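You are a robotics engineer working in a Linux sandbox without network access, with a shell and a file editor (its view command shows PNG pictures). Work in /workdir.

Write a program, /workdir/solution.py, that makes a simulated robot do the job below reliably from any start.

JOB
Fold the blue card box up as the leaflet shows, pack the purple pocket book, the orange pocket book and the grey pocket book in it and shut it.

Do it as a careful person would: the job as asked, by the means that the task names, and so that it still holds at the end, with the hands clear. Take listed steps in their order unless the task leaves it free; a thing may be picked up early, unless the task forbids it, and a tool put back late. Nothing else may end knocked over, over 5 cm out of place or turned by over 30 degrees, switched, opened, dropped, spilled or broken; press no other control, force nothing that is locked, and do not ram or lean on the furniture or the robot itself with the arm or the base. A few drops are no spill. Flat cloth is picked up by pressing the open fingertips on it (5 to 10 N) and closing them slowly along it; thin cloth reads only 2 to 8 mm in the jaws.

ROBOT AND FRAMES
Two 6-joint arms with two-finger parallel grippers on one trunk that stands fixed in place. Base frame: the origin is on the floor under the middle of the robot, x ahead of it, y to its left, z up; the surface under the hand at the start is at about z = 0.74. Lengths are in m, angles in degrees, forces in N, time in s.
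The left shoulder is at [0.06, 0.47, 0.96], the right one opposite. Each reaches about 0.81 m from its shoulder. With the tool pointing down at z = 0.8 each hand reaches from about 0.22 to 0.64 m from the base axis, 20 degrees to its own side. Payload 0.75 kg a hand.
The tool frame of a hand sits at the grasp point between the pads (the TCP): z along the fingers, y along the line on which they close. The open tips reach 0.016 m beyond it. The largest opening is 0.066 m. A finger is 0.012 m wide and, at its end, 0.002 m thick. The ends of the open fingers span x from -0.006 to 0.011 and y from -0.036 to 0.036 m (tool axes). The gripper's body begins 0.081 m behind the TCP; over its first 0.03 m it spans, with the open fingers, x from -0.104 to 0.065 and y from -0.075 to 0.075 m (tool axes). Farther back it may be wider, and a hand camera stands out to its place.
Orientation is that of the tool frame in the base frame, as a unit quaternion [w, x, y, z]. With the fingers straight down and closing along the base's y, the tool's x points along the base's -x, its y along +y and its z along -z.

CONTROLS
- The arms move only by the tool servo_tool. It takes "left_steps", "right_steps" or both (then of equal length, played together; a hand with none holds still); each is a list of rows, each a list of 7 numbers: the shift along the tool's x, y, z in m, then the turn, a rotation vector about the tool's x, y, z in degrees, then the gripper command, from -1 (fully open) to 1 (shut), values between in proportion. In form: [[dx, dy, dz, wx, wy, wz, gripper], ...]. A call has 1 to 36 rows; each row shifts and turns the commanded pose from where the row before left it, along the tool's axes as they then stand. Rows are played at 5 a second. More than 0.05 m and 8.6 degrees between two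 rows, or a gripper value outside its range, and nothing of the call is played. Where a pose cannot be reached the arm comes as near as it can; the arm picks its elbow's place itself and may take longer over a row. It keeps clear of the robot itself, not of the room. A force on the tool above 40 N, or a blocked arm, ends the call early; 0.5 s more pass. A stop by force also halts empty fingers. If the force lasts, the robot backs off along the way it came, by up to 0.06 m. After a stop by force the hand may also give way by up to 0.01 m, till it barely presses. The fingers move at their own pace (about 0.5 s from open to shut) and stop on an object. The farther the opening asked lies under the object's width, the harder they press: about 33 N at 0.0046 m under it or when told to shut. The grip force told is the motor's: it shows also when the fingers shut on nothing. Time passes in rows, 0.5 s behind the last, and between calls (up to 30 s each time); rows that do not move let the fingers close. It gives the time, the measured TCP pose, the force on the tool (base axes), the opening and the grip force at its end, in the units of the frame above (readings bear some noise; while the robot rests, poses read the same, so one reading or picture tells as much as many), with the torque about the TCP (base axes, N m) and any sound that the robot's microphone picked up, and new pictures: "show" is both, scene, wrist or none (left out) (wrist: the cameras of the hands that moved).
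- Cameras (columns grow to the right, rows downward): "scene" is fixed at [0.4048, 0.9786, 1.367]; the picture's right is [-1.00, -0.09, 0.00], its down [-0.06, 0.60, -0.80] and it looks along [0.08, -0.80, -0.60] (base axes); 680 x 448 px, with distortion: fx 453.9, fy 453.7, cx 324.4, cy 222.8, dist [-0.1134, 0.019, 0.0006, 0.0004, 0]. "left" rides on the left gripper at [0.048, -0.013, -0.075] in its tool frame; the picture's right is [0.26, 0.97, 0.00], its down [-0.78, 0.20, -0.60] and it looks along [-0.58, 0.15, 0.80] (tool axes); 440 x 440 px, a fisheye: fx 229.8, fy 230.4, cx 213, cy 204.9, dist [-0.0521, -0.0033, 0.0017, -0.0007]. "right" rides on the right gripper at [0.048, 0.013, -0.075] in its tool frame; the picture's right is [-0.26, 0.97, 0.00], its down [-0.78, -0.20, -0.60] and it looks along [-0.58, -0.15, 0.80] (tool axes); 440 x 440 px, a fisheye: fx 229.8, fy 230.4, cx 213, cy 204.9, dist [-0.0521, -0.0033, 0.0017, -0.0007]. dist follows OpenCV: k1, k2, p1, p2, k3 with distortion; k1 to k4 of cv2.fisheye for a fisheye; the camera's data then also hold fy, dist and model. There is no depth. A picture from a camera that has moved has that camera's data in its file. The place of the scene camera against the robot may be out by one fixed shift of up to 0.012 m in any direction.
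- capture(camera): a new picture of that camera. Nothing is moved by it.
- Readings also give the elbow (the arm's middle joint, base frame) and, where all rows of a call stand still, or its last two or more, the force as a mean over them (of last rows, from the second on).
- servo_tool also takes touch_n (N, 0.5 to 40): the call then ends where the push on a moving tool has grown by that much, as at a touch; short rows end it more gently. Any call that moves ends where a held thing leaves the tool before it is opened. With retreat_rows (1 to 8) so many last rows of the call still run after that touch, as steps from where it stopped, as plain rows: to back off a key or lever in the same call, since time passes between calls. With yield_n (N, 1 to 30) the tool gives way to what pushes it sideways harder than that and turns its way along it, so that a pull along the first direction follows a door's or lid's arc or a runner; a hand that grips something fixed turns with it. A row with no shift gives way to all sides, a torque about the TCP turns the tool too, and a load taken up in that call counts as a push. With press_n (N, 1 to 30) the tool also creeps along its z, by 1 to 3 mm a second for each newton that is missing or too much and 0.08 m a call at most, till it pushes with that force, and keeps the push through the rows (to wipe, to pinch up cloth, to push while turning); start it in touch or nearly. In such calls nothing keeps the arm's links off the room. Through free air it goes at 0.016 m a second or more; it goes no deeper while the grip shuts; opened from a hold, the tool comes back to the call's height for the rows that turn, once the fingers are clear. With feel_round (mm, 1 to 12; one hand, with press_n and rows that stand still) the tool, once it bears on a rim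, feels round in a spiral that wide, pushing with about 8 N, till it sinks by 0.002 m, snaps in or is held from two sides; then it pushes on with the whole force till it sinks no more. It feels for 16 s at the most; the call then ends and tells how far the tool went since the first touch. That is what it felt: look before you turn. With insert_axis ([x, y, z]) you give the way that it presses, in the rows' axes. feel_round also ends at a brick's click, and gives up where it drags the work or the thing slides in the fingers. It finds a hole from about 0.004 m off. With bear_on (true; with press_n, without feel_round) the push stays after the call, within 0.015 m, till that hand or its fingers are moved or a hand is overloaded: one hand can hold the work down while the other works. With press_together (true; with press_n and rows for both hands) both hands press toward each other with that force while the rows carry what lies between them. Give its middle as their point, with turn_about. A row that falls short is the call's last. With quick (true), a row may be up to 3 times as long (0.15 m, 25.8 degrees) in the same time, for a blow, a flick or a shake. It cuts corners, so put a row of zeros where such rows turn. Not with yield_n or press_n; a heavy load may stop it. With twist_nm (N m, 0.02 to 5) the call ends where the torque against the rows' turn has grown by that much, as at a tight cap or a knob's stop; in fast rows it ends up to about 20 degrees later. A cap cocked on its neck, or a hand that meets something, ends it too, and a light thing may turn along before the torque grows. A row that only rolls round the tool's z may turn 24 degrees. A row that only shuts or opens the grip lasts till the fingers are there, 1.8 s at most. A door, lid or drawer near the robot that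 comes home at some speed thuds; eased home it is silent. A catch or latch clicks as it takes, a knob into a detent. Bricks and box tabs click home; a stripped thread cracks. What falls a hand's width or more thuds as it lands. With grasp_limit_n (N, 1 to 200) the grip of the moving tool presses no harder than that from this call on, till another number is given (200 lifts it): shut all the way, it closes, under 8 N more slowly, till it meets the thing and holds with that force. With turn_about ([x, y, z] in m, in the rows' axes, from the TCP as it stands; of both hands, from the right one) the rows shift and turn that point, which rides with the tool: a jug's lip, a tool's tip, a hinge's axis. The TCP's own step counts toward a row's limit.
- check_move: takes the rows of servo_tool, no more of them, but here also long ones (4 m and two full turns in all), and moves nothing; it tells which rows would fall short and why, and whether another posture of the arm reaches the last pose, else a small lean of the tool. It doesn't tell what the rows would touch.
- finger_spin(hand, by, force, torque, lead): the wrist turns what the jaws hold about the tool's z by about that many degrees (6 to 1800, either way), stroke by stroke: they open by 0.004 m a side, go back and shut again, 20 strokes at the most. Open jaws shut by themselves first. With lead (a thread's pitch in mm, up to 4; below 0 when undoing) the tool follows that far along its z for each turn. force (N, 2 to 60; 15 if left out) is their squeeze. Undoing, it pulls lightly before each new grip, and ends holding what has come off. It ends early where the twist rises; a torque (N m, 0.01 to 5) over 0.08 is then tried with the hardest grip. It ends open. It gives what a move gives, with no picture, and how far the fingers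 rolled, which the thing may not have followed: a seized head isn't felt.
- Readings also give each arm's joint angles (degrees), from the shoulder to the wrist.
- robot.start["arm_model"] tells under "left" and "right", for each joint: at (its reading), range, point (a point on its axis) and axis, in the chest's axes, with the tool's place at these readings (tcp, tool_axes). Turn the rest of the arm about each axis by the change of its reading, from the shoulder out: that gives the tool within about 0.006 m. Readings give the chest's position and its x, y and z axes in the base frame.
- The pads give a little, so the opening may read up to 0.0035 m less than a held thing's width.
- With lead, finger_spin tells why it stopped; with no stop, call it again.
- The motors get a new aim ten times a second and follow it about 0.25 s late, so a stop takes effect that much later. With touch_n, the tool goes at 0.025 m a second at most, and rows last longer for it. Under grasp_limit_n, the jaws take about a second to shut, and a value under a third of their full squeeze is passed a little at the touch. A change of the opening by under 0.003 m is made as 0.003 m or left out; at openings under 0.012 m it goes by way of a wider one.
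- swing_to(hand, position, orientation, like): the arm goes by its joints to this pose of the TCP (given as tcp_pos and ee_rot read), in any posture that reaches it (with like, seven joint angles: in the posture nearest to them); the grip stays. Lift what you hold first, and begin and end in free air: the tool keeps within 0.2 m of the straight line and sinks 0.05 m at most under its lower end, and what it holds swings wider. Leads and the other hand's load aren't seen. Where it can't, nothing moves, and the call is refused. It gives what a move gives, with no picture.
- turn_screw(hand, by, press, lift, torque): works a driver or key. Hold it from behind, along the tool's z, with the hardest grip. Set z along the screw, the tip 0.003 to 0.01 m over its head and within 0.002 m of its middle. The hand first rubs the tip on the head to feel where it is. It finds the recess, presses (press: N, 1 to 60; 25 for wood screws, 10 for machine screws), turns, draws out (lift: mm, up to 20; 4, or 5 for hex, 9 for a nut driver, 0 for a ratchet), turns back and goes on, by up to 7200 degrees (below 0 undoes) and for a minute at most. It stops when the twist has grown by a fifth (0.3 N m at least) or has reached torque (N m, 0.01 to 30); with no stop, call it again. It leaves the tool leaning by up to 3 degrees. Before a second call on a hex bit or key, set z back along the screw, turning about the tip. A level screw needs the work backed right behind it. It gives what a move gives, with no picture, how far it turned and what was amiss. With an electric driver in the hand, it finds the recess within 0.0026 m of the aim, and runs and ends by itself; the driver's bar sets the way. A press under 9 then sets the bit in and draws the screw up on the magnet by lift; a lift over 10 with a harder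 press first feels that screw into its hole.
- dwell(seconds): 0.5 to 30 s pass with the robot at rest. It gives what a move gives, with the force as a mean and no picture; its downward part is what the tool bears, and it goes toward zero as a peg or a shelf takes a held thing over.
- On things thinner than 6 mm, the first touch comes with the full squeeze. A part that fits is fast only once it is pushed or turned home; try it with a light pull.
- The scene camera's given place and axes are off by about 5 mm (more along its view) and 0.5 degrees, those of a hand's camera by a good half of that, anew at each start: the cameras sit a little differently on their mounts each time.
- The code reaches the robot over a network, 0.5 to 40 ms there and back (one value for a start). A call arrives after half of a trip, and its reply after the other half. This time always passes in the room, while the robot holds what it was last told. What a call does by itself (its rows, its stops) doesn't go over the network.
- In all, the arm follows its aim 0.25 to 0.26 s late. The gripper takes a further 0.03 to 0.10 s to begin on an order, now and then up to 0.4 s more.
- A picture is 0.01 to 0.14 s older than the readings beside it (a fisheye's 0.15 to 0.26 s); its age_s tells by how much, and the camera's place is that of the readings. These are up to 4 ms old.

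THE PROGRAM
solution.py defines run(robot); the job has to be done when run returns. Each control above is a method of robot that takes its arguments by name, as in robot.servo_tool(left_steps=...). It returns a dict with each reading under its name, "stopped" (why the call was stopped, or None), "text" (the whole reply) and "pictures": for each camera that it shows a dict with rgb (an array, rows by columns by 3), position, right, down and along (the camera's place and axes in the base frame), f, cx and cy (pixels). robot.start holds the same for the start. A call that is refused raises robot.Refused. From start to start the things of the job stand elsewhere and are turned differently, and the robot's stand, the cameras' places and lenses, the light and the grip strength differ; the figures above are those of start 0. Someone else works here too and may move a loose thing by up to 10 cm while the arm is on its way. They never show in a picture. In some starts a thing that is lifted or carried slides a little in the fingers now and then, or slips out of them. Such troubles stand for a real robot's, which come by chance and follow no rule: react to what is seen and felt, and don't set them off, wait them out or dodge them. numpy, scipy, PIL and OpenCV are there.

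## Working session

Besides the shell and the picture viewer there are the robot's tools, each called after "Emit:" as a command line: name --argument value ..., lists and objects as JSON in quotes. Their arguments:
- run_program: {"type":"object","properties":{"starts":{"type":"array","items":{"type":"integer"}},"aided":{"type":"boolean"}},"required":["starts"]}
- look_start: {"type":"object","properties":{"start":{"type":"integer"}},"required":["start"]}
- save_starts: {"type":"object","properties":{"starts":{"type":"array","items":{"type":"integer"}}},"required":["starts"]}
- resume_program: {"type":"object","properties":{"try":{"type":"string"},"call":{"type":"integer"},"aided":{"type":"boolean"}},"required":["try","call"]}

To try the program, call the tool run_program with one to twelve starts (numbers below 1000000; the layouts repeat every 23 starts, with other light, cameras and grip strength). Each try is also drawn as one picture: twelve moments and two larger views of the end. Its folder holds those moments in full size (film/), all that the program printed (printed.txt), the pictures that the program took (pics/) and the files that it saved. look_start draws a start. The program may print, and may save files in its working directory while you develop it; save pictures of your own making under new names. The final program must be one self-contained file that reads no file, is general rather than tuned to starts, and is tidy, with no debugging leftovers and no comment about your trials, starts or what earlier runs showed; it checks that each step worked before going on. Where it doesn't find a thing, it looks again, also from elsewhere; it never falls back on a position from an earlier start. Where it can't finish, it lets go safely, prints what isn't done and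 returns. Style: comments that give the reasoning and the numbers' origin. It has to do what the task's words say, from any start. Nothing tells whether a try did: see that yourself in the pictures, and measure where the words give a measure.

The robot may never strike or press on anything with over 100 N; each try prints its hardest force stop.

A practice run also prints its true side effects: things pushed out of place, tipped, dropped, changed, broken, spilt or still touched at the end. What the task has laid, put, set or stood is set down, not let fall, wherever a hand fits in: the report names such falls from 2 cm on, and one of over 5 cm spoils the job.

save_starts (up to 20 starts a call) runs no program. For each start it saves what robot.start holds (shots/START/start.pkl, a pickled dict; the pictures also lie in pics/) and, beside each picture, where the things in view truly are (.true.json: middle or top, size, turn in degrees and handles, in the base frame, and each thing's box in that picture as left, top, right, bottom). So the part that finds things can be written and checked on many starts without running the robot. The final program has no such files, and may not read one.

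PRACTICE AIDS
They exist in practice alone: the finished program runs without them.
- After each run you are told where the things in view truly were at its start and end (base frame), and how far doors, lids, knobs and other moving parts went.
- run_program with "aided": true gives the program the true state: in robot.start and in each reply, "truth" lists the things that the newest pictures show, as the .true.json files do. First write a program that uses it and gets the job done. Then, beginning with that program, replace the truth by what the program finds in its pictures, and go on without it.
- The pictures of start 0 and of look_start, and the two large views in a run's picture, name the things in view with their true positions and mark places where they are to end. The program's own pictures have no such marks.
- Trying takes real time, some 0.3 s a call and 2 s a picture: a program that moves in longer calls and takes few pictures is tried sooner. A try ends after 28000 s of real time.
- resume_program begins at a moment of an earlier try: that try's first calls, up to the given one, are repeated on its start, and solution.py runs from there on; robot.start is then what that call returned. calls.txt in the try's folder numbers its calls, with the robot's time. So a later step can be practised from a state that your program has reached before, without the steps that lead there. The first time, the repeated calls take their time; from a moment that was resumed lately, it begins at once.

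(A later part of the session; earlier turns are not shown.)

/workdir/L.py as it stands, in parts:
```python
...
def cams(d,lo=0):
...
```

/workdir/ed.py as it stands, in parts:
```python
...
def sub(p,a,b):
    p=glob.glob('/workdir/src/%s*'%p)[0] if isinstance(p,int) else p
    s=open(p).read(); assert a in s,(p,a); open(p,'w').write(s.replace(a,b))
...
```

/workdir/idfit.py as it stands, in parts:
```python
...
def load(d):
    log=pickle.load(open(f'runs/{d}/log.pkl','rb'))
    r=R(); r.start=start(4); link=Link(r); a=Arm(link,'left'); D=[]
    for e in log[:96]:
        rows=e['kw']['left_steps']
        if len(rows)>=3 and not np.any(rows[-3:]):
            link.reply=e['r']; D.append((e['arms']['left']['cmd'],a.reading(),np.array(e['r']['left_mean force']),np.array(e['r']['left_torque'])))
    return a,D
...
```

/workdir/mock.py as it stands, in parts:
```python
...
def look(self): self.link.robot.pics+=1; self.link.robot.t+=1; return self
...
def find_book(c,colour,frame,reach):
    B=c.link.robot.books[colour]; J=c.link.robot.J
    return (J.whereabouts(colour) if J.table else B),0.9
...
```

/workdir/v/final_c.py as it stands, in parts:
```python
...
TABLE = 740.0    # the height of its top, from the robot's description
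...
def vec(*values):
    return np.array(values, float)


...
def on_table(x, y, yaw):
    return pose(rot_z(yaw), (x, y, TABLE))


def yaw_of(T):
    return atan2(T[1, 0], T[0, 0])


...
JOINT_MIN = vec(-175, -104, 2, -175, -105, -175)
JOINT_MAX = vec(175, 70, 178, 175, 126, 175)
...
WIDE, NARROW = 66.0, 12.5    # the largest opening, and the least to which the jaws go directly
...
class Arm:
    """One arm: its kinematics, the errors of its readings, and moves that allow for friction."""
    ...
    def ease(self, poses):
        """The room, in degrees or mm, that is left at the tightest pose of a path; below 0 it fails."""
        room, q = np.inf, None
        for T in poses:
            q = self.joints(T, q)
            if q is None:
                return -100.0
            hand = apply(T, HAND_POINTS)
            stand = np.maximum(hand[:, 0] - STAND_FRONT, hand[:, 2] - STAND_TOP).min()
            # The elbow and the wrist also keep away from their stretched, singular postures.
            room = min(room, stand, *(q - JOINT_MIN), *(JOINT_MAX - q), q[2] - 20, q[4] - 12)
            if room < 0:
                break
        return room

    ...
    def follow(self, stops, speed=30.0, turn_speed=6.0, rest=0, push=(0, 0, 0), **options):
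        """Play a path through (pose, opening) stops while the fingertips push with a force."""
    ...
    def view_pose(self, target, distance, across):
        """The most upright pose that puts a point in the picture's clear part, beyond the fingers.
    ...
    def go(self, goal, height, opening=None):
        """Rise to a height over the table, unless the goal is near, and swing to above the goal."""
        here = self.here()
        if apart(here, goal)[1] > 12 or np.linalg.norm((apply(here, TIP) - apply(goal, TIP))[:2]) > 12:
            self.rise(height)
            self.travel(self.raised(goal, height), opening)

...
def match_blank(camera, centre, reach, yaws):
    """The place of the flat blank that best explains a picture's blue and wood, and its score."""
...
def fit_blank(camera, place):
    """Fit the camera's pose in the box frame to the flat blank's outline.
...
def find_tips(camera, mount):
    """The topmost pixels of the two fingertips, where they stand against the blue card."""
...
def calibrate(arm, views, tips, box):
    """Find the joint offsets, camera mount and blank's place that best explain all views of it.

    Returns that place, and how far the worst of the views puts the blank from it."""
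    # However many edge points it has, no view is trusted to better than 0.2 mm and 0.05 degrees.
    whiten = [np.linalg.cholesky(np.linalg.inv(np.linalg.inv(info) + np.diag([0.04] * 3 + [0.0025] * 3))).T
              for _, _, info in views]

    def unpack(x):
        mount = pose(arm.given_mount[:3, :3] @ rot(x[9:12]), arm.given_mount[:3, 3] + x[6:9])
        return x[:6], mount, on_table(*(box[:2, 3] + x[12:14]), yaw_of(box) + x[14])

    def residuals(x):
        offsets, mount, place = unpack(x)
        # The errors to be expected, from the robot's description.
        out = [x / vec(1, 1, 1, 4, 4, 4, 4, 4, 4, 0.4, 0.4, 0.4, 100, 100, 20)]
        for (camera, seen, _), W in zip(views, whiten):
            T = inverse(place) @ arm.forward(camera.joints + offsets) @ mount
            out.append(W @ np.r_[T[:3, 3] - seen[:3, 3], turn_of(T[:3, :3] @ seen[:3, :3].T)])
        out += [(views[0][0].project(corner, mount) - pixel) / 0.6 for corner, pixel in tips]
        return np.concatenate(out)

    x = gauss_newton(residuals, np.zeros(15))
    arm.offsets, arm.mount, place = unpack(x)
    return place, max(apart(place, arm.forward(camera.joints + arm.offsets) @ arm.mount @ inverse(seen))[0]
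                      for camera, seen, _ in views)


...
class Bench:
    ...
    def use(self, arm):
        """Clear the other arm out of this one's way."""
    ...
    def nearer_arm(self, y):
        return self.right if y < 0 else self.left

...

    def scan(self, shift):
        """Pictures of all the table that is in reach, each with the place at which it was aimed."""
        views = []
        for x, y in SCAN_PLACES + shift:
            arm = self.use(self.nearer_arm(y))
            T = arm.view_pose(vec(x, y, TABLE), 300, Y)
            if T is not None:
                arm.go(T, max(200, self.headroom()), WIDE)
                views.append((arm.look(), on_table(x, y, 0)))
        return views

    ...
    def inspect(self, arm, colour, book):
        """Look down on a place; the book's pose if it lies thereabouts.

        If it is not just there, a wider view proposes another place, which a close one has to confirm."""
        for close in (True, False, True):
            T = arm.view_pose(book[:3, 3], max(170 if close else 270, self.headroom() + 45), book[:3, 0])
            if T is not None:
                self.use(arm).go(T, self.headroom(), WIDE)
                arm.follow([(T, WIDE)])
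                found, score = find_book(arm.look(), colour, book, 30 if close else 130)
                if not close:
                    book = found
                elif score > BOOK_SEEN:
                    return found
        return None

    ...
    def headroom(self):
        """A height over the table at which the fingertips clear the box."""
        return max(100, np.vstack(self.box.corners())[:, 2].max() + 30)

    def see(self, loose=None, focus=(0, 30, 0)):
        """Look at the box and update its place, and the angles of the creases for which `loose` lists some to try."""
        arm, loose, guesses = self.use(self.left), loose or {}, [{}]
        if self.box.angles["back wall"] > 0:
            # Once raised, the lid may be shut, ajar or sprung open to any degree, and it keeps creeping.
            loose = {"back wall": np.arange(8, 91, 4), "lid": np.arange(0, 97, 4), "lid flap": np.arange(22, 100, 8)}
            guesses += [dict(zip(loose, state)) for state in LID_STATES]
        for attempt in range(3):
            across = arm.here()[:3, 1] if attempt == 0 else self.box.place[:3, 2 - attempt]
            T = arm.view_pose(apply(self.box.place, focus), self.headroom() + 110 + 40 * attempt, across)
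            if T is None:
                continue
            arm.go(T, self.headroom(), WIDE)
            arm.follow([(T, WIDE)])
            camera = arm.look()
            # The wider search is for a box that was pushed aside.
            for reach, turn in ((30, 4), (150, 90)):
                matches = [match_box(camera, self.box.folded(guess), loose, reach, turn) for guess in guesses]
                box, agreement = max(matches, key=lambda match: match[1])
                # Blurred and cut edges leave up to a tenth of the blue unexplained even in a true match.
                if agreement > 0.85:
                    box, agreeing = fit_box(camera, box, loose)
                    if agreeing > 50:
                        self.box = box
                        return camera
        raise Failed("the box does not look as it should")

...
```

```bash
cd /workdir; cat src/70_fold.py
```

```text
# --------------------------------------------------------------------------------------- folding

LIFTED = 21    # once the hand has rocked this far, a flat panel's edge no longer slips off the finger


def rest_angle(held):
    """Where a crease springs back to from the angle at which it was held for some seconds.

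    This is a straight line through angles measured on this card."""
    return 0.664 * (held - 14)


def leaning_in(point, lean, back, headings):
    """Poses of the right hand, leaning in low over the box's right side, its jaws one above the other.

    The back of the lower finger lies on the point, `back` from its tip. With a heading over 0 the hand
    comes more from behind."""
    contact = TIP - (0, 2 + 0.42 * back, back)
    return [tool_at(point, rot_z(heading) @ rot_y(lean) @ axes(-Z, -X), contact) for heading in headings]


class Stroke:
    """The geometry of one bend of a crease. One finger holds the card down before the crease;
    the other takes the panel's far edge and is rocked up over the first.

    The small lengths, of 1.3 to 2.5 mm, allow for half the card's thickness and for the fingertips' rounding."""

    def __init__(self, crease, edge, goal, farthest):
        out, _, height = apply(inverse(crease), edge)
        self.crease, self.out, self.height, self.flat = crease, out, max(height, 0), height < 6
        self.length, self.angle = np.hypot(out, self.height), atan2(self.height, out)
        # The holding finger stands as far from the crease as the jaws allow, which gives the most bend.
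        stand = WIDE - out if self.flat else np.clip(WIDE - 5 - max(0, out) - 1.5 * sin(self.angle), 5, farthest)
        self.stand = stand
        # The hand is rocked to this tilt.
        top = 45 if self.angle < 42 else 35
        while self.bend(top) > goal and top > 10:
            top -= 1
        # There the jaws close further, until the edge would meet the holding finger.
        goal = min(goal, top + 88 + asin((stand * cos(top) - 2.5 * sin(top) - 1.3) / self.length))
        if goal > top + 90:
            closed = (stand * sin(goal) + 1.5 + 2.3 * cos(goal)) / sin(goal - top)
        else:
            closed = self.span(top, goal)
        self.top, self.goal, self.closed = top, goal, max(closed, NARROW)
        # On the way up the jaws are told to close to this, so that they keep squeezing.
        self.pinch = max(self.span(top) - 12, self.closed, 30, stand * cos(top) + 12)

    def bend(self, tilt):
        """The crease's angle with the hand rocked to a tilt."""
        return tilt + asin((self.height + self.stand * sin(tilt)) / self.length)

    def span(self, tilt, bent=None):
        """The opening at which the jaws then touch the edge."""
        return self.stand * cos(tilt) + self.length * cos((bent or self.bend(tilt)) - tilt) - 2.5 * sin(tilt)

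    def tool(self, way, tilt, opening, lift=0):
        """The hand's pose. The holding fingertip rolls back a little as the hand rocks."""
        spot = (-self.stand - 1.8 - 0.07 * max(tilt, 0), 0, 1.3 + lift)
        return self.crease @ tool_at(spot, rot_y(-tilt) @ axes(-Z, way * X), TIP - Y * way * (opening / 2 + 1.8))

    def pinching(self, way, tilt):
        return self.tool(way, tilt, max(self.span(tilt), self.pinch)), self.pinch

    def beyond_edge(self, way, distance, lift=0):
        """The pose with the outer fingertip on the table beyond a flat panel's edge, the other clear of the card."""
        spot = (self.out + distance, 0, lift - CARD / 2)
        return self.crease @ tool_at(spot, rot_y(5) @ axes(-Z, way * X), TIP + Y * way * WIDE / 2)


class Folder(Mover):
    """The folds, all made with the left hand."""

    def meet_edge(self, stroke, way):
        """Feel for the table well beyond a flat panel's edge, then draw the fingertip in until it nudges the blank.

        Moves the stroke to where the edge then lies, and returns the height at which the table was felt."""
        # The finger comes down wide, since a folded panel may stand on that edge.
        self.approach(stroke.beyond_edge(way, 18, 6), WIDE)
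        self.play([(stroke.beyond_edge(way, 7, 4), None)], speed=4)
        self.play([(stroke.beyond_edge(way, 7), None)], speed=1.5)
        self.play([(stroke.beyond_edge(way, 7), None)], -4 * Z)
        floor = self.fingertips(way)[2]
        # A fingertip that bears on the table sticks to it, and one that rises too far passes over the card.
        lift = floor + 0.6
        for _ in range(3):
            self.play([(stroke.beyond_edge(way, 5, lift + 0.4), None)], speed=1)
            self.play([(stroke.beyond_edge(way, -5, lift), None)], -3 * stroke.crease[:3, 0], speed=2)
            over = self.fingertips(way)[2] - floor
            say("over %.1f" % over)
            if over < CARD:
                break
            lift -= over - 0.6
        felt = apply(inverse(stroke.crease), self.fingertips(way))[0]
        stroke.crease = stroke.crease @ pose(p=(felt - stroke.out) * X)
        self.rep("met %.1f" % floor, stroke.crease)
        return floor

    def lift_edge(self, stroke, way, count):
        """Pinch a flat panel's edge and lift it off the table."""
        arm, outward, floor = self.left, stroke.crease[:3, 0], self.meet_edge(stroke, way)
        # The hand rocks until the outer fingertip just leaves the table; then the other bears all the load.
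        # That is a matter of tenths of a millimetre, so each new try takes it a little differently.
        for low in np.arange(-2.9, 0, 0.3):
            self.play([(stroke.tool(way, low, WIDE), None)], -15 * Z, turn_speed=1.2)
            if self.fingertips(way)[2] > floor + (-0.1, -0.3, 0.1, -0.5)[count % 4]:
                break
        # The jaws are told to close by so little that a holding finger which slips does not get to the crease.
        self.play([(stroke.tool(way, low, WIDE), 56)], -15 * Z - 2 * outward, rest=5, grasp_limit_n=5)
        stroke.stand, stroke.crease = arm.gap() - stroke.out, stroke.crease @ pose(p=(arm.gap() - WIDE) * X)
        # Only friction lifts the edge. Rather than squeeze harder, the hand drags at the blank as
        # hard as the table lets it; and it goes slowly, so that the crease has time to give.
        self.play([(stroke.tool(way, 0, stroke.span(0)), None)], -25 * Z - 3 * outward, turn_speed=1.2)
        self.play([(pose(p=-0.2 * min(tilt, 14) * outward) @ stroke.tool(way, tilt, stroke.span(tilt)), None)
                   for tilt in (0, 0, 2, 4, 6, *np.linspace(8, LIFTED, 27))], -25 * Z - 6.5 * outward, grasp_limit_n=9)
        self.rep("%s %.1f o=%.1f O=%.1f" % (stroke.name, low, stroke.stand + stroke.out, stroke.span(LIFTED)), stroke.crease)

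    def take_edge(self, stroke, way):
        """Stand the holding finger on the card, and gently pinch the edge of a panel that is already raised."""
        self.approach(stroke.tool(way, 0, WIDE, 4), WIDE)
        self.play([(stroke.tool(way, 0, WIDE), None)], speed=1.5)
        self.play([(stroke.tool(way, 0, WIDE), None)], -11 * Z)
        self.play([stroke.pinching(way, 0)], -11 * Z, rest=6, grasp_limit_n=5)
        self.play([stroke.pinching(way, 0)], -21 * Z)

    def rock(self, stroke, way, squeeze):
        """Rock the pinched edge over and hold it there while the crease sets.

        Returns the angle reached, or 0 after a slip."""
        press, reached = -21 * Z - 3 * stroke.crease[:3, 0], stroke.bend(stroke.top)
        tilts = np.linspace(LIFTED if stroke.flat else 0, stroke.top, 16 if stroke.angle < 42 else 8)
        self.play([stroke.pinching(way, tilt) for tilt in tilts], press, grasp_limit_n=squeeze)
        self.rep("%s top %d d=%.0f O=%.1f" % (stroke.name, stroke.top, stroke.stand, stroke.span(stroke.top)), stroke.crease)
        if self.left.gap() >= stroke.pinch + 2:
            self.wait(3)
            return reached
        # Card that was low still keeps the jaws apart at the top, unless the finger has slipped off its edge.
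        if stroke.height <= 15:
            return 0
        if stroke.pinch > stroke.closed + 3:
            openings = np.arange(stroke.closed, stroke.pinch - 3, 4)[::-1]
            stops = [(stroke.tool(way, stroke.top, opening), opening) for opening in openings]
            self.play(stops, press, rest=1, grasp_limit_n=15)
            self.rep("closed g=%.0f end=%.1f" % (stroke.goal, stroke.closed), stroke.crease)
        self.wait(6)
        return stroke.goal

    def release(self, stroke, way, tilt):
        """Let the panel spring back gently, with the holding finger still on the card, and rise."""
        gap = self.left.gap()
        openings = np.arange(WIDE, max(12, gap + 3), -6)[::-1]
        stops = [(stroke.tool(way, tilt, min(WIDE, opening + 6)), opening) for opening in openings]
        self.play([(stroke.tool(way, tilt, min(WIDE, gap + 4)), None), *stops], -12 * Z)
        self.play([(stroke.tool(way, less, WIDE), WIDE) for less in np.linspace(tilt, 0, 8)], -6 * Z, turn_speed=7)
        self.play([(stroke.tool(way, 0, WIDE, lift), None) for lift in (6, 70)], speed=20)

    def bend(self, name, goal, rim, farthest, count):
        """Bend a crease towards an angle in one stroke, by the far edge of the panel `rim`.

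        The holding finger stays within `farthest` of the crease. Returns the angle reached, or 0 after a slip."""
        self.keep_off()
        arm, crease = self.use(self.left), self.box.crease(name)
        if name in SIDES:
            # A side that lies far from the shoulder is worked on near its closer end.
            away = apply(inverse(self.box.place @ crease), arm.shoulder)[1]
            crease = crease @ pose(p=np.sign(away) * np.clip(abs(away) - 430, 0, 40) * Y)
        # From above, a panel that is raised by less than 16 degrees cannot be told from a flat one.
        if self.box.angles[name] < 16:
            self.box.angles[name] = 0
        stroke = Stroke(crease, self.box.edge(rim), goal, farthest)
        stroke.name = name

        def poses(way):
            rocked = [stroke.tool(way, tilt, WIDE) for tilt in np.linspace(0, stroke.top, 4)]
            feeling = [stroke.beyond_edge(way, 18)] if stroke.flat else []
            return [stroke.tool(way, 0, WIDE, 80), *feeling, *rocked, stroke.tool(way, stroke.top, 20)]

        way = self.reach(poses, pressed=apply(crease, [(0, 0, 0), (-stroke.stand, 0, 0)]))
        if stroke.flat:
            self.lift_edge(stroke, way, count)
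        else:
            self.take_edge(stroke, way)
        # Squeezed hard, a panel with a second crease in it would buckle at that one.
        reached = self.rock(stroke, way, 6 if not stroke.flat else 9 if rim == name else 7)
        self.release(stroke, way, stroke.top)
        return reached

    def fold(self, name, goal, least, rim=None, farthest=46):
        """Bend a crease stroke by stroke, over to `goal`, until it stays at `least` or beyond."""
        for count in range(24):
            if self.box.angles[name] >= least:
                return
            reached = self.attempt(self.bend, name, goal, rim or name, farthest, count)
            if reached:
                self.box.angles[name] = max(self.box.angles[name], rest_angle(reached))
            loose = {name: np.arange(0, self.box.angles[name] + 13 if reached else 121, 3)}
            if name.endswith("side") and reached and reached > 150:
                # Bent right over, a side presses its ears on the walls, which bends them back.
                self.box.angles.update({ear: -32 for ear in PANELS if PANELS[ear][0] == name})
            # A steep panel is looked at from over the box's middle. From there a low one would have the
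            # outline of a flat one, so that is looked at from beyond its edge.
            self.see(loose, apply(self.box.crease(name), X * (65 if self.box.angles[name] < 45 else -75)))
            if reached == goal:
                goal += np.clip(least + 2 - self.box.angles[name], 3, 8)
        if self.box.angles[name] < least - 4:
            raise Failed("the %s does not stay folded" % name)

    def fold_sides(self):
        """The nearer side comes first: once it stands, the blank can be turned by it."""
        shoulder = apply(inverse(self.box.place), self.left.shoulder)
        for side in sorted(SIDES, key=lambda side: np.linalg.norm(self.box.edge(side) - shoulder)):
            # By rest_angle it takes 150 degrees to stay square; the rest makes up for the arm's give.
            self.fold(side, 163, 89)
            self.mark(side)

    def turn_ear(self, name, goal):
        """Take an ear by its faces and swing it in."""
        arm, (side, outward, crease, _) = self.use(self.left), PANELS[name]
        upward, start = PANELS[side][1], self.box.angles[name]

        def tool(way, angle, lift=0, ease=0, upright=90):
            # Meanwhile the side leans out, so that the ear's tip clears the card and the slots in it.
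            box = self.box.folded({side: upright - 6 * ease, name: angle})
            spot = upward * (137 + lift) + outward * (crease + depth(name) - 17) + Z * CARD / 2
            T = box.frame(name) @ tool_at(spot, axes(-upward, way * Z))
            # The hand leans so as to press the side's far end on the table, against the box's turning along.
            pitch = np.cross(outward, Z) * (5 if "back" in name else 3) * ease
            return about(upward * 106.5 + outward * 64, rot(pitch)) @ T

        def swing(way, count):
            return [tool(way, start + (goal - start) * u, 0, u ** 0.5) for u in np.linspace(0, 1, count)]

        way = self.reach(lambda w: [tool(w, start, 60), *swing(w, 7)])
        self.approach(tool(way, start, 22), 30)
        self.play([(tool(way, start), None)], speed=8)
        self.play([(tool(way, start), 0)], rest=2, grasp_limit_n=200)
        self.rep(name + " grip")
        if arm.holds_card():
            self.play([(T, None) for T in swing(way, 26)[1:]])
            self.rep("turned")
            self.wait(5)
            self.box.angles[name] = rest_angle(goal)
            back = [tool(way, goal + (rest_angle(goal) - goal) * u, 0, 1 - u) for u in np.linspace(0, 1, 9)[1:]]
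            self.play([(T, None) for T in back], turn_speed=8.4)
            self.rep("back")
            # The side stays where it is left, so it is tipped in until the ear sits on the base and slips in the jaws.
            self.play([(tool(way, rest_angle(goal), upright=97), None)], turn_speed=2, rest=5)
            self.rep("in")
        self.let_go(arm)

    def fold_ear(self, name):
        """Turn an ear in until it is seen to stay about square, which by rest_angle takes 151 degrees."""
        side, outward = PANELS[name][:2]
        for _ in range(5):
            loose = {side: np.arange(70, 101, 2), name: np.arange(-45, 100, 3)}
            camera = self.see(loose, outward * 70 + PANELS[side][1] * 50)
            if self.box.angles[name] > 10:
                angle = find_cut_edge(camera, self.box, name, np.arange(10, 120))
                say(name, angle)
                self.box.angles[name] = angle or 45
                if self.box.angles[name] > 80:
                    return
            self.attempt(self.turn_ear, name, 151)
        raise Failed("the %s does not stay folded" % name)

    def fold_ears(self):
        for corner in ("right front", "right back", "left back", "left front"):
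            self.fold_ear(corner + " ear")

    def raise_front(self):
        """Get the front wall to stay half up, with its top bent over."""
        for count in range(16):
            if self.box.angles["front wall"] > 44:
                return
            if self.box.angles["front wall"] < 16:
                # Only with its top out of the way do the jaws span the wall.
                self.fold("wall top", 143, 81, "inner wall", 36)
            reached = self.attempt(self.bend, "front wall", 95, "front wall", 5, count)
            if reached:
                self.box.angles["front wall"] = rest_angle(reached)
            # A steeper wall with its top less bent has much the same outline, so only likely angles are tried.
            likely = np.arange(0, rest_angle(reached or 95) + 6, 3)
            self.see({"front wall": likely, "wall top": np.arange(0, 121, 3)}, (0, -20, 0))
        raise Failed("the front wall does not stay up")

    def hold(self, left, holds):
        """Hold the box still for a move of the left hand, and return the best way round for that.

        The right hand presses down on a wall in one of the poses `holds`."""
        options = [(way, hold) for way in (1, -1) for hold in holds
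                   if all(hands_apart(T, hold) > 18 for T in left(way))]
        way, hold = self.reach(lambda option: left(option[0]), options,
                               lambda option: [option[1], up(60) @ option[1]], [apply(holds[0], TIP) * (1, 1, 0)])
        arm = self.use(self.right)
        self.approach(up(9) @ hold, 0, arm)
        self.play([(hold, 0)], arm=arm, speed=3)
        # It also bears inwards, where the ears prop the wall.
        for share in (0.3, 0.6, 0.8, 1, 1.2):
            self.play([(pose(p=-1.5 * share * X) @ hold, 0)], -20 * share * Z, arm=arm)
            if self.link.reply["right_contact_force"][2] > 18:
                break
        self.rep("hold", arm=arm)
        return way

    def roll(self):
        """Push the front wall upright with one finger, wrap its top over the ears with the other, and pinch it flat.

        The wall is 48 mm high; upright, its outer face is at y = -65.5 and the inner wall's crease at y = -57.2."""
        arm, start = self.left, self.box.angles["front wall"]
        # The wall pushes back with about 5 N, which would turn the box if it were far from the holding hand.
        x = 35

        def tool(way, outer, lean, opening):
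            return tool_at((x, *outer), rot_x(lean) @ axes(-Z, way * Y), TIP - Y * way * opening / 2), opening

        def pushing(way, wall, off=0):
            return tool(way, (-65.5 - 48 * cos(wall) - off, 48 * sin(wall) - 9), 0, WIDE)

        def wrapping(way, bend):
            far = np.interp(bend, (110, 150), (39, 47))
            inner = vec(-57.2 + far * sin(bend) - 1.5 * cos(bend), 49 + far * cos(bend) + 1.5 * sin(bend))
            outer = vec(-65, min(39, inner[1]))
            return tool(way, outer, atan2(*(inner - outer)[::-1]), np.linalg.norm(inner - outer))

        def poses(way):
            first = pushing(way, start, 7)[0]
            return [up(80) @ first, first, wrapping(way, 53)[0], wrapping(way, 170)[0]]

        way = self.hold(poses, leaning_in((106.5, 25, 49.6), 56, 14, (-25, -8, 10, 30, 50)))
        self.approach(up(55) @ pushing(way, start, 7)[0], WIDE)
        self.play([pushing(way, start, 7)], speed=10)
        for share, walls in enumerate(np.linspace(start, 90, 9).reshape(3, 3), 1):
            self.play([pushing(way, wall) for wall in walls], 1.5 * share * Y, speed=4, grasp_limit_n=200)
        self.rep("push")
        if self.fingertips()[2] > 42.5:
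            raise Stopped("the finger rode up on the front wall")
        press = 4.5 * Y - 2 * Z
        self.play([tool(way, (-65.5, 39), 42, WIDE)], press, turn_speed=3)
        self.rep("lean")
        # The jaws are quicker than the arm, so they follow it a row later.
        self.play([(tool(way, (-65.5, 39), 42, opening)[0], min(WIDE, opening + 3.5))
                   for opening in np.linspace(WIDE, 50, 6)], press)
        self.rep("over")
        if self.link.reply["left_grasp_force"] > 8:
            raise Stopped("the finger caught on the inner wall's edge")
        for share, bends in enumerate(np.linspace(53, 152, 24).reshape(4, 6)):
            self.play([wrapping(way, bend) for bend in bends], press - 3 * share * Z, speed=5)
            self.rep("wrap")
        for _ in range(7):
            # At this opening the inner fingertip passes the inner wall's edge and comes down on the base.
            self.play([tool(way, (-65.5, 4.5), -3, 31.5)], press - 7 * Z, rest=1)
            rolled = self.pinch(way, x)
            if rolled:
                break
        if rolled:
            self.box.angles.update({name: 90 for name in PANELS if name.endswith(("side", "front ear", "front wall"))})
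            self.box.angles.update({"wall top": 72, "inner wall": 106})
        self.let_go(arm)
        return rolled

    def pinch(self, way, x):
        """Pinch the inner wall against the outer one. Returns whether they now lie together.

        The tabs scrape over the base with about all the force that the jaws have. Rocking the hand
        makes the inner finger lift them a little."""
        def tool(height, lean, opening):
            return tool_at((x, -65.5, height), rot_x(lean) @ axes(-Z, way * Y), TIP - Y * way * opening / 2)

        # The double wall reads 8.4 mm with the tabs over their slots, and 9.3 mm with them on the slots' edges.
        for n in range(6):
            gap = self.left.gap()
            T = tool(5.5, 2 * n - 3, gap - 5) if gap > 15 else tool(6 + n, 0, 9)
            self.play([(T, 0)], rest=3, grasp_limit_n=200)
            self.rep("shut")
            if self.left.gap() < 8.7:
                break
        together = 6 < self.left.gap() < 11.5
        # Its creases drive the inner wall down into the slots, once the jaws ease enough to let it slide.
        for squeeze in (200, 20, 14, 10, 7) if together else ():
            clicks = self.link.clicks
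            self.play([(tool(5, 0, 8.3), 0)], -2 * Z, rest=6, grasp_limit_n=squeeze)
            self.rep("ease")
            if self.link.clicks > clicks:
                break
        return together

    def seat_tabs(self):
        """Pinch the double wall once more, over each tab."""
        arm = self.use(self.left)

        def tool(way, x, height):
            return tool_at((x, WALL_MIDDLE, height), axes(-Z, way * Y))

        way = self.reach(lambda w: [tool(w, x, height) for x in (-40, 40) for height in (90, 5)])
        for x in (-40, 40):
            self.approach(tool(way, x, 62), 30)
            self.play([(tool(way, x, 5), None), (tool(way, x, 5), 14)], speed=8, rest=2)
            self.pinch(way, x)
            self.let_go(arm)

    def press_ridge(self):
        """Press the wall's top flat. Returns how high it then stands."""
        arm = self.use(self.left)

        def tool(way, height):
            return tool_at((0, WALL_MIDDLE + 3, height), axes(-Z, way * X))

        way = self.reach(lambda w: [tool(w, 100), tool(w, 50)], pressed=[(0, -64, 0)])
        self.approach(tool(way, 59), WIDE)
        self.play([(tool(way, 52), None)], speed=2)
        for force in (8, 16, 23):
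            self.play([(tool(way, 51), None)], -force * Z, rest=2)
        self.rep("ridge")
        self.wait(2)
        height = apply(arm.pose(), TIP)[2] - TABLE
        self.play([(tool(way, lift), None) for lift in (57, 100)])
        return height

    def lock_front(self):
        """Roll the front wall over the ears, until its two tabs have clicked into their slots."""
        for attempt in range(4):
            clicks = self.link.clicks
            if self.box.angles["front wall"] < 80:
                self.raise_front()
                self.mark("front")
                # A roll that fails leaves the sides leaning out, and then the wall would lever the ears inwards.
                for side in SIDES if attempt else ():
                    with suppress(Failed):
                        self.attempt(self.slide, [self.box.place] * 2, 0, [side])
                self.attempt(self.roll)
                self.see({"front wall": np.arange(0, 91, 2)}, (0, 0, 0))
                self.mark("rolled")
            if self.box.angles["front wall"] > 80:
                if self.link.clicks < clicks + 2:
                    self.attempt(self.seat_tabs)
                height = self.attempt(self.press_ridge)
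                self.box.angles.update({"wall top": 90, "inner wall": 90})
                self.see({"front wall": np.arange(30, 91, 2)}, (0, 0, 0))
                # With its tabs in the slots the wall is 51 mm high, and 2.5 mm more if they stand on the base.
                if self.box.angles["front wall"] > 80 and height and (height < 52 or self.link.clicks >= 2):
                    self.box.angles["front wall"], self.locked = 90, True
                    return
        raise Failed("the front wall does not lock")

    def fold_lid_edges(self):
        """The wings must stay just beyond square to pass inside the side walls.

        The flap is only started here, and bent further as it is tucked in."""
        for wing in ("left lid wing", "right lid wing"):
            self.fold(wing, 156, 88)
        self.fold("lid flap", 100, 52)
```

```bash
cd /workdir; cat src/75_pack.py; cat ed.py; cat mk_all.sh
```

```text
# -------------------------------------------------------------------------- packing and shutting

SPRUNG = {"back wall": 50, "lid": 50}    # where the lid springs back to, if nothing holds it


class Packer(Folder):
    """Putting the books in and shutting the lid."""

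    @staticmethod
    def across(way, point, lean=0):
        """The pose with the fingertips at a point and the jaws across the box, leaning sideways."""
        return tool_at(point, rot_y(lean) @ axes(-Z, way * X))

    def spread(self):
        """Open the jaws between the two outer books, which slides them apart for the third."""
        self.use(self.left)
        way = self.reach(lambda w: [self.across(w, (0, 8, height)) for height in (80, 8)])
        self.approach(self.across(way, (0, 8, 26)), 26)
        self.play([(self.across(way, (0, 8, 9)), None)], speed=6)
        self.play([(self.across(way, (0, 8, 9)), opening) for opening in range(31, 60, 4)], rest=2)
        self.left.rise(self.headroom())

    def close_up(self, side):
        """Push an outer book back against the middle one, so that the lid's wing finds room beside it.

        The shut fingers are a wedge of 44 degrees; leaning by half of that, they slide down along the wall."""
        def path(way):
            return [self.across(way, (side * x, 8, z), -23 * side)
                    for x, z in ((92, 62), (94, 30), (100, 26), (100, 13), (91, 13), (95, 30))]

        self.use(self.left)
        above, *down = path(self.reach(path))
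        self.approach(above, 0)
        self.play([(T, 0) for T in (*down, above)], speed=5)

    def pack(self):
        """Lay the books side by side. The fingers widen upwards, so 56 mm is as far out as they go."""
        points = (*WAY_IN, 90 * X, -90 * X)
        for colour, x in zip(PACKING_ORDER, (-55, 55, 0)):
            self.reach(lambda w: [self.across(w, point + 45 * Z) for point in points], suits=self.leaves_room)
            if x == 0:
                self.attempt(self.spread)
            self.bring(colour, pose(p=(x, 8, CARD)), True)
        for side in (1, -1):
            self.attempt(self.close_up, side)
        self.see()

    @staticmethod
    def at_lid(way, rear, lean, opening):
        """A stop of the left hand with its rear fingertip at `rear`, leaning forward by `lean`.

        It works close to the holding hand, or it would turn the box, and so it leans away from that hand."""
        R = rot_x(lean) @ rot_y(-15) @ axes(-Z, way * Y)
        return tool_at(rear + 68 * X, R, TIP + way * vec(5, opening / 2, 0)), opening

    def lifting(self, way, angle, back=0):
        """The pose that holds the flap by its faces while the back wall and lid stand at an angle."""
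        lean = np.interp(angle, (35, 70), (0, 20))
        box = self.box.folded({"back wall": angle, "lid": 0, "lid flap": 90 + lean - angle})
        return self.at_lid(way, apply(box.frame("lid flap"), (0, 249, 0)) + back * Y, lean, CARD)[0]

    def pushing(self, way, angle, back=0, opening=WIDE):
        """The stop at which the rear finger pushes the lid, 24 mm from its end, to an angle with the table."""
        wall = min(0.89 * angle, 88)
        end = self.box.folded({"back wall": wall, "lid": angle - wall}).edge("lid")
        steep = max(angle, 90)
        return self.at_lid(way, end + rot_x(steep) @ vec(0, -24, -CARD / 2) + back * Y, 0, opening)

    def tucking(self, way, wall, angle, flap, wider=0):
        """The stop at which the fingertips straddle the flap's crease.

        Towards the end the flap slides down along the front fingertip, which stays above the front wall."""
        box = self.box.folded({"back wall": wall, "lid": angle - wall, "lid flap": flap})
        # The flap's crease is at y = 230 on the blank; on a square flap the fingertips are 34.7 mm apart.
        down = np.interp(angle, (164, 170), (25, 14))
        rear = apply(box.frame("lid"), (0, 230 - np.sqrt(34.7 ** 2 - down ** 2), 0))
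        front = apply(box.frame("lid flap"), (0, 230 + down, 0))
        return self.at_lid(way, rear, atan2(*(rear - front)[:0:-1]), min(WIDE, np.linalg.norm(rear - front) + wider))

    def lift_lid(self, way):
        """Lift the lid by its flap, until the back wall stays up far enough for a finger to get behind."""
        self.approach(up(26) @ self.lifting(way, 0, 12), 50)
        self.play([(self.lifting(way, 0, 12), None)], speed=8)
        self.play([(self.lifting(way, 0, 12 * u), 14 + 36 * u) for u in np.linspace(1, 0, 8)])
        self.play([(self.lifting(way, 0), 0)], rest=3, grasp_limit_n=200)
        self.rep("grip")
        if not self.left.holds_card():
            raise Stopped("the jaws missed the flap")
        self.box.angles["back wall"] = 30
        self.play([(self.lifting(way, angle), None) for angle in np.linspace(0, 70, 15)], speed=7)
        self.rep("lift")
        self.wait(4)
        self.play([(self.lifting(way, angle), None) for angle in np.linspace(70, 32, 6)], speed=12)
        self.play([(self.lifting(way, 32), WIDE)], rest=2)
        self.play([self.pushing(way, 30, 14)], speed=15)
        self.rep("behind")

    def swing_lid(self, way, start, flap):
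        """Push the lid up and over with one finger, and bend its flap square with the other."""
        self.box.angles.update(SPRUNG)
        rising = [self.pushing(way, angle) for angle in np.linspace(start, 138, 24)]
        self.play(rising, -2 * Y, speed=7, grasp_limit_n=200)
        self.rep("push")
        # The front finger has to get onto the flap's face; on its edge the lid would jam between the jaws.
        self.play([self.tucking(way, 88, 138, flap, 20)], -2 * Y, turn_speed=3)
        closing = [self.tucking(way, 88, 138, flap, wider) for wider in (12, 8, 4, 0)]
        self.play([(T, opening + 3) for T, opening in closing], -2 * Y)
        self.rep("over")
        # Pushed at its flap, the lid draws back until the wings catch on the back ears.
        for wall, angle, bend, force in ((88, 147, flap + 8, -1), (87, 149, 68, 2), (84, 151, 82, 5)):
            self.play([self.tucking(way, wall, angle, bend)], force * Y - Z, speed=4, turn_speed=3)
            self.rep("tuck %d" % angle)

    def lower_lid(self, way, stop, push):
        """Go to a stop with the rear fingertip on the lid, which must not be forced if something is in its way."""
        self.play([stop], push, speed=3, turn_speed=3)
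        if self.fingertips(way)[2] > apply(stop[0], TIP + Y * way * stop[1] / 2)[2] + 8:
            raise Stopped("the lid is stuck")

    def tuck(self, way, start):
        """Guide the flap down inside the front wall, from an angle of the lid on."""
        # Bent this far, the flap's edge passes 8 mm inside the wall, if the front finger's lag is made up.
        lag = 0
        for wall, angle, bend in ((84, 152, 96), (84, 154, 105), (84, 156, 105), (84.5, 160, 104), (85, 162, 103),
                                  (85, 164, 101), (85.5, 167, 98), (86, 170, 95)):
            if angle >= start:
                T, opening = self.tucking(way, wall, angle, bend)
                self.lower_lid(way, (pose(p=lag * Y) @ T, opening), 6 * Y - 2 * Z)
                lag = np.clip(lag + 0.7 * (apply(T, TIP - Y * way * opening / 2) - self.fingertips(-way))[1], -3, 7)
                self.rep("tuck %d %.1f" % (angle, lag))
        self.lower_lid(way, self.pushing(way, 170, 3, 48), -4 * Z)

    def close_lid(self):
        """Bring the lid down from wherever it stands. Returns whether it went all the way."""
        angle, flap = self.box.lid_angle(), min(self.box.angles["lid flap"] - 13, 45)
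        start = min(range(30, 121, 2), key=lambda a: abs(64 + 166 * cos(a) - self.box.edge("lid")[1]))
        flat, ajar = angle < 15, angle > 150

        def first(way):
            if ajar:
                return self.tucking(way, 86, min(angle, 164) - 2, 90, 20)
            return (self.lifting(way, 0, 12), 50) if flat else self.pushing(way, start, 25)

        def poses(way):
            return [up(60) @ first(way)[0], first(way)[0], self.lifting(way, 70), self.pushing(way, 90)[0],
                    self.tucking(way, 88, 138, flap)[0], self.tucking(way, 85, 164, 96)[0]]

        # Only on the front wall's end is the holding finger out of the way of both wing and flap.
        # It lies so flat that its tip stays off the wall's top, into which it would dig.
        way = self.hold(poses, leaning_in((106, -62, 50.5), 72, 17, (-15, 0, 15)))
        if flat:
            self.lift_lid(way)
        else:
            self.approach(*first(way))
        if not ajar:
            self.swing_lid(way, start, flap)
        self.tuck(way, min(angle, 164) - 4)
        here = self.right.here()
        self.right.follow([(up(3) @ here, None), (up(5) @ here @ up(-70), None)], speed=10)
        self.rep("free")
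        for angle in (174, 177, 180.5):
            self.lower_lid(way, self.pushing(way, angle, 3, 48), -5 * Z)
        self.rep("home")
        self.wait(5)
        # The shut lid is level with the front wall's top, at 51 mm.
        home = self.fingertips()[2] < 57
        self.play([(up(10) @ self.pushing(way, 180, 3, 48)[0], None)], speed=3)
        self.left.rise(self.headroom())
        self.rep("up")
        return home

    def push_back(self):
        """Both arms reach the box only near the table's front edge. If it hangs over that, push it back."""
        arm, place = self.use(self.left), self.box.place
        overhang = -min(inside(self.table.top, apply(place, (x, -64, 0))) for x in (-106, 106))
        # The fingers' sides meet the front wall when their tips are 78 mm from the box's middle.
        paths = [[self.across(way, (0, y, 25)) for y in (-92, overhang - 73, overhang - 85)] for way in (1, -1)]
        paths = [path for path in paths if arm.ease(place @ T for T in (up(80) @ path[0], *path)) > 0]
        if overhang > 10 and paths:
            self.approach(paths[0][0], WIDE)
            self.play([(T, None) for T in paths[0]], speed=4)
            arm.rise(self.headroom())
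            self.box.place = place @ pose(p=(overhang + 5) * Y)
            say("pushed", round(overhang))

    def is_shut(self):
        """A lid that is ajar shows only from the side."""
        self.see(focus=(-170, 0, 0))
        return self.box.lid_angle() > 172

    def shut(self):
        """Close the lid until it stays down. It has no catch: the springy flap holds it against the front wall."""
        for _ in range(4):
            home = self.attempt(self.close_lid)
            if self.is_shut() and home:
                self.attempt(self.push_back)
                if self.is_shut():
                    return
        raise Failed("the lid does not stay shut")


import glob
def sub(p,a,b):
    p=glob.glob('/workdir/src/%s*'%p)[0] if isinstance(p,int) else p
    s=open(p).read(); assert a in s,(p,a); open(p,'w').write(s.replace(a,b))
def cut(p,a,b,new):
    p=glob.glob('/workdir/src/%s*'%p)[0] if isinstance(p,int) else p
    s=open(p).read(); i=s.index(a); j=s.index(b,i+1) if b else len(s); open(p,'w').write(s[:i]+new+s[j:])
(timeout 560 python3 mock.py dev/f2.py 0 2 8 11 12 19 21 24 27 31 33 35 45 48 49 51 > v/m1.txt 2>&1 & timeout 560 python3 mock.py dev/f2.py 52 53 55 57 59 60 61 62 63 64 65 66 67 68 69 80 83 > v/m2.txt 2>&1; wait); cat v/m1.txt v/m2.txt | sed -E 's/(lef|rig|ove) //g' > v/mock.txt
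```

```bash
cd /workdir; cp -r src v/src_ctx16a; cat > /tmp/e.py <<'E'
from ed import *
sub(20,"""            # The elbow and the wrist also keep away from their stretched, singular postures.
            room = min(room, stand, *(q - JOINT_MIN), *(JOINT_MAX - q), q[2] - 20, q[4] - 12)
""","""            # The joints' ranges apply to their readings. The elbow and the wrist also keep away from
            # their stretched, singular postures.
            read = q - self.offsets
            room = min(room, stand, *(read - JOINT_MIN), *(JOINT_MAX - read), q[2] - 20, q[4] - 12)
""")
sub(40,"""              for _, _, info in views]

    def unpack""","""              for _, _, info in views]
    # A notch in the blank's outline may pass for a fingertip, but only a fingertip keeps its place from view to view.
    tips = [(corner, pixel) for corner, pixel in tips if sum(np.linalg.norm(pixel - other) < 1.5 for _, other in tips) > 1]

    def unpack""")
sub(60,"""    def scan(self, shift):
""",'''    def view_from(self, arm, T, height):
        """Take a hand's camera to a pose by way of a height. If the arm is stopped, the picture is taken there."""
        with suppress(Stopped):
            self.use(arm).go(T, height, WIDE)
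            arm.follow([(T, WIDE)])
        return arm.look()

    def scan(self, shift):
''')
sub(60,"""            arm = self.use(self.nearer_arm(y))
            T = arm.view_pose(vec(x, y, TABLE), 300, Y)
            if T is not None:
                arm.go(T, max(200, self.headroom()), WIDE)
                views.append((arm.look(), on_table(x, y, 0)))
""","""            arm = self.nearer_arm(y)
            T = arm.view_pose(vec(x, y, TABLE), 300, Y)
            if T is not None:
                views.append((self.view_from(arm, T, max(200, self.headroom())), on_table(x, y, 0)))
""")
sub(60,"""                self.use(arm).go(T, self.headroom(), WIDE)
                arm.follow([(T, WIDE)])
                found, score = find_book(arm.look(), colour, book, 30 if close else 130)
""","""                found, score = find_book(self.view_from(arm, T, self.headroom()), colour, book, 30 if close else 130)
""")
sub(60,"""            arm.go(T, self.headroom(), WIDE)
            arm.follow([(T, WIDE)])
            camera = arm.look()
            # The wider""","""            camera = self.view_from(arm, T, self.headroom())
            # The wider""")
sub(60,"arm, loose, guesses = self.use(self.left), loose or {}, [{}]","arm, loose, guesses = self.left, loose or {}, [{}]")
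sub(40,"""    tips = [(corner, pixel) for corner, pixel in tips if sum(np.linalg.norm(pixel - other) < 1.5 for _, other in tips) > 1]
""","""    tips = [tip for tip in tips if sum(np.linalg.norm(tip[1] - pixel) < 1.5 for _, pixel in tips) > 1]
""")
E
PYTHONPATH=. python3 /tmp/e.py
cat > ct2.py <<'E'
exec(open('L.py').read()); import sys
for d in sorted(glob.glob('runs/102*')+glob.glob('runs/09[0-378]*'))[-int(sys.argv[1]):]:
    try: LOG=pickle.load(open(d+'/log.pkl','rb'))
    except Exception: continue
    if LOG[0]['n']>2: continue
    CS=[c for c in cams(d) if c.n<=38]
    for name in ('left','right'):
        cs=[c for c in CS if c.name==name]
        a=Arm.__new__(Arm); a.__dict__.update(LOG[0]['arms'][name]['all'])
        tips=[t for c in cs for t in find_tips(c,a.mount)]
        ok=[tip for tip in tips if sum(np.linalg.norm(tip[1] - pixel) < 1.5 for _, pixel in tips) > 1]
        place=[e for e in LOG if e['n']==41][0]['bench']['box']['place']
        if place is None: continue
        views=[]
        for c in cs:
            _, rough = match_blank(c, place[:2, 3], vec(110, 110), yaw_of(place) + np.arange(-12, 13, 2))
            seen, information, agreeing = fit_blank(c, rough)
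            if agreeing>120: views.append((c,seen,information))
        old=[e for e in LOG if e['n']==41][0]['arms'][name]['all']
        _,m=calibrate(a,views,tips,place); o1,m1=a.offsets,a.mount
        _,m0=calibrate(a,views,[],place)
        print(d[5:],name,len(tips),len(ok),'j6 %.1f %.1f %.1f'%(old['offsets'][5],o1[5],a.offsets[5]),old['mount'][:3,3].round(1),m1[:3,3].round(1),a.mount[:3,3].round(1),'%.1f %.1f'%(m,m0))
E
timeout 550 python3 ct2.py 22
```

```text
092_start57 left 15 12 j6 3.1 3.1 3.0 [ 44.5 -12.8 -73.4] [ 44.5 -12.8 -73.5] [ 44.7 -13.3 -73.5] 0.8 0.7
092_start57 right 1 0 j6 -0.9 -1.1 -1.1 [ 45.   12.9 -69. ] [ 43.7  11.9 -68.5] [ 43.7  11.9 -68.5] 1.4 1.4
092_start59 left 13 12 j6 2.1 2.1 1.9 [ 50.1 -10.3 -77.4] [ 50.1 -10.3 -77.4] [ 49.8 -10.1 -78.1] 0.8 1.0
092_start59 right 0 0 j6 -2.8 -2.8 -2.8 [ 48.9  11.  -75.8] [ 48.9  11.  -75.7] [ 48.9  11.  -75.7] 1.3 1.3
092_start61 left 16 14 j6 0.1 0.1 0.1 [ 46.1 -10.8 -76.3] [ 46.1 -10.9 -76.3] [ 45.9 -10.7 -76.7] 0.7 0.8
092_start61 right 1 0 j6 4.2 3.9 3.9 [ 51.1  12.  -75. ] [ 50.8  11.6 -75.6] [ 50.8  11.6 -75.6] 1.1 1.1
092_start62 left 16 14 j6 -2.5 -2.5 -2.5 [ 47.6 -13.5 -73.1] [ 47.5 -13.5 -73. ] [ 47.2 -13.6 -72.5] 0.8 0.6
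092_start62 right 1 0 j6 3.3 3.1 3.1 [ 49.8  10.8 -75.1] [ 50.   11.7 -77.3] [ 50.   11.7 -77.3] 1.0 1.0
092_start63 left 12 10 j6 -1.0 -1.0 -1.0 [ 50.2  -9.2 -79.6] [ 50.2  -9.2 -79.6] [ 50.6  -9.2 -79.9] 0.7 0.7
092_start63 right 0 0 j6 -0.0 -0.0 -0.0 [ 51.2  12.5 -77.1] [ 51.2  12.5 -77.1] [ 51.2  12.5 -77.1] 0.8 0.8
092_start65 left 14 10 j6 -1.1 -1.1 -1.2 [ 46.7 -12.  -76. ] [ 46.8 -12.1 -76.2] [ 47.1 -11.6 -76.3] 1.7 1.4
092_start65 right 10 4 j6 -1.5 -1.4 -1.5 [ 51.   11.1 -77.2] [ 50.4  10.8 -76.4] [ 50.8  10.7 -78.1] 1.2 1.0
092_start66 left 14 12 j6 0.6 0.6 0.5 [ 44.2  -9.  -70.8] [ 44.2  -8.9 -70.7] [ 44.2  -9.3 -71.2] 0.6 0.7
092_start66 right 1 0 j6 -0.1 -0.0 -0.0 [ 46.7  11.4 -75.7] [ 46.9  11.8 -75.8] [ 46.9  11.8 -75.8] 0.7 0.7
093_start49 left 15 14 j6 -1.0 -1.1 -1.2 [ 43.4 -10.1 -73.5] [ 43.5 -10.2 -73.5] [ 43.2 -10.4 -73.9] 1.1 1.0
093_start49 right 3 0 j6 0.7 0.8 0.8 [ 48.5  12.6 -78.3] [ 48.1  12.  -77.9] [ 48.1  12.  -77.9] 1.3 1.3
093_start57 left 15 12 j6 3.1 3.1 3.0 [ 44.5 -12.7 -73.4] [ 44.6 -12.8 -73.4] [ 44.9 -13.4 -73.7] 0.9 0.8
093_start57 right 2 0 j6 -1.0 -1.1 -1.1 [ 44.1  12.  -69.6] [ 43.8  11.8 -69.4] [ 43.8  11.8 -69.4] 1.0 1.0
093_start61 left 16 14 j6 0.1 0.1 0.1 [ 46.1 -10.7 -76.2] [ 46.1 -10.8 -76.3] [ 45.9 -10.6 -76.6] 0.6 0.6
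093_start61 right 1 0 j6 4.1 3.9 3.9 [ 51.2  12.  -75.2] [ 50.9  11.5 -75.6] [ 50.9  11.5 -75.6] 1.0 1.0
093_start67 left 16 14 j6 1.3 1.2 1.4 [ 48.3 -11.3 -76.7] [ 48.2 -11.4 -76.7] [ 48.1 -11.3 -77. ] 0.6 0.7
093_start67 right 1 0 j6 1.5 1.6 1.6 [ 47.9  15.3 -75. ] [ 47.8  14.6 -73.8] [ 47.8  14.6 -73.8] 0.8 0.8
093_start68 left 14 12 j6 6.4 6.4 6.1 [ 51.2  -9.8 -77.2] [ 51.1  -9.8 -77.1] [ 50.6  -9.4 -77.5] 0.9 1.2
093_start68 right 3 0 j6 1.0 0.9 0.9 [ 48.6  14.5 -73.9] [ 48.3  13.9 -73.2] [ 48.3  13.9 -73.2] 0.9 0.9
093_start69 left 16 12 j6 4.3 4.4 4.4 [ 47.  -10.9 -73.5] [ 47.2 -11.  -73.6] [ 47.1 -10.9 -73. ] 1.0 1.0
093_start69 right 1 0 j6 0.9 0.9 0.9 [ 46.7   9.7 -76. ] [ 46.6   9.6 -76.4] [ 46.6   9.6 -76.4] 1.0 1.0
097_start80 left 14 12 j6 3.1 3.1 3.3 [ 46.4 -11.2 -74.1] [ 46.4 -11.2 -74.2] [ 46.8 -11.3 -74.2] 0.8 0.8
097_start80 right 1 0 j6 -1.7 -1.4 -1.4 [ 54.4  11.  -77.9] [ 54.7  11.  -77.2] [ 54.7  11.  -77.2] 0.6 0.6
097_start83 left 14 13 j6 1.0 1.0 1.3 [ 51.7 -13.4 -73.5] [ 51.7 -13.4 -73.6] [ 51.8 -13.3 -72.9] 0.7 0.6
097_start83 right 1 0 j6 0.1 0.2 0.2 [ 48.8  12.5 -77.7] [ 48.9  12.4 -77.2] [ 48.9  12.4 -77.2] 1.0 1.0
102_start102 left 16 14 j6 0.0 0.1 0.1 [ 52.6 -13.3 -78.6] [ 52.7 -13.2 -78.6] [ 52.8 -13.3 -78.4] 0.5 0.5
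102_start102 right 1 0 j6 0.5 0.6 0.6 [ 49.2  12.4 -76. ] [ 49.4  12.6 -76. ] [ 49.4  12.6 -76. ] 1.2 1.2
102_start104 left 16 15 j6 3.3 3.3 3.2 [ 46.  -13.  -74.5] [ 45.9 -13.  -74.5] [ 46.2 -12.8 -74.7] 0.8 0.8
102_start104 right 8 2 j6 0.7 0.5 0.5 [ 47.3   9.9 -72.2] [ 46.8  10.2 -71.5] [ 46.8  10.  -71.4] 0.9 0.9
102_start107 left 16 15 j6 -0.1 -0.1 -0.3 [ 47.   -8.9 -70.8] [ 47.   -8.8 -70.7] [ 46.9  -8.7 -71.3] 0.8 0.7
102_start107 right 3 0 j6 9.1 4.0 4.0 [ 51.1   7.7 -74.5] [ 52.2  10.8 -74.8] [ 52.2  10.8 -74.8] 0.9 0.9
102_start113 left 13 11 j6 1.0 1.1 1.0 [ 47.5 -13.7 -73. ] [ 47.5 -13.7 -72.9] [ 47.3 -13.2 -73. ] 0.8 0.8
102_start113 right 2 0 j6 1.0 1.2 1.2 [ 51.4  14.8 -79.9] [ 51.3  13.9 -77.8] [ 51.3  13.9 -77.8] 1.2 1.2
102_start118 left 14 13 j6 -1.4 -1.4 -1.1 [ 50.9 -10.  -77.4] [ 50.9 -10.  -77.4] [ 50.5  -9.7 -77. ] 1.4 1.4
102_start118 right 2 0 j6 0.8 0.9 0.9 [ 50.7  14.3 -78.5] [ 50.6  13.3 -77.5] [ 50.6  13.3 -77.5] 0.9 0.9
102_start95 left 14 14 j6 -1.1 -1.1 -1.2 [ 48.3 -14.1 -74.6] [ 48.3 -14.1 -74.6] [ 48.  -13.9 -74.2] 1.2 1.2
102_start95 right 2 0 j6 0.4 0.3 0.3 [ 50.4  12.3 -75.5] [ 50.2  11.8 -75.1] [ 50.2  11.8 -75.1] 1.0 1.0
```

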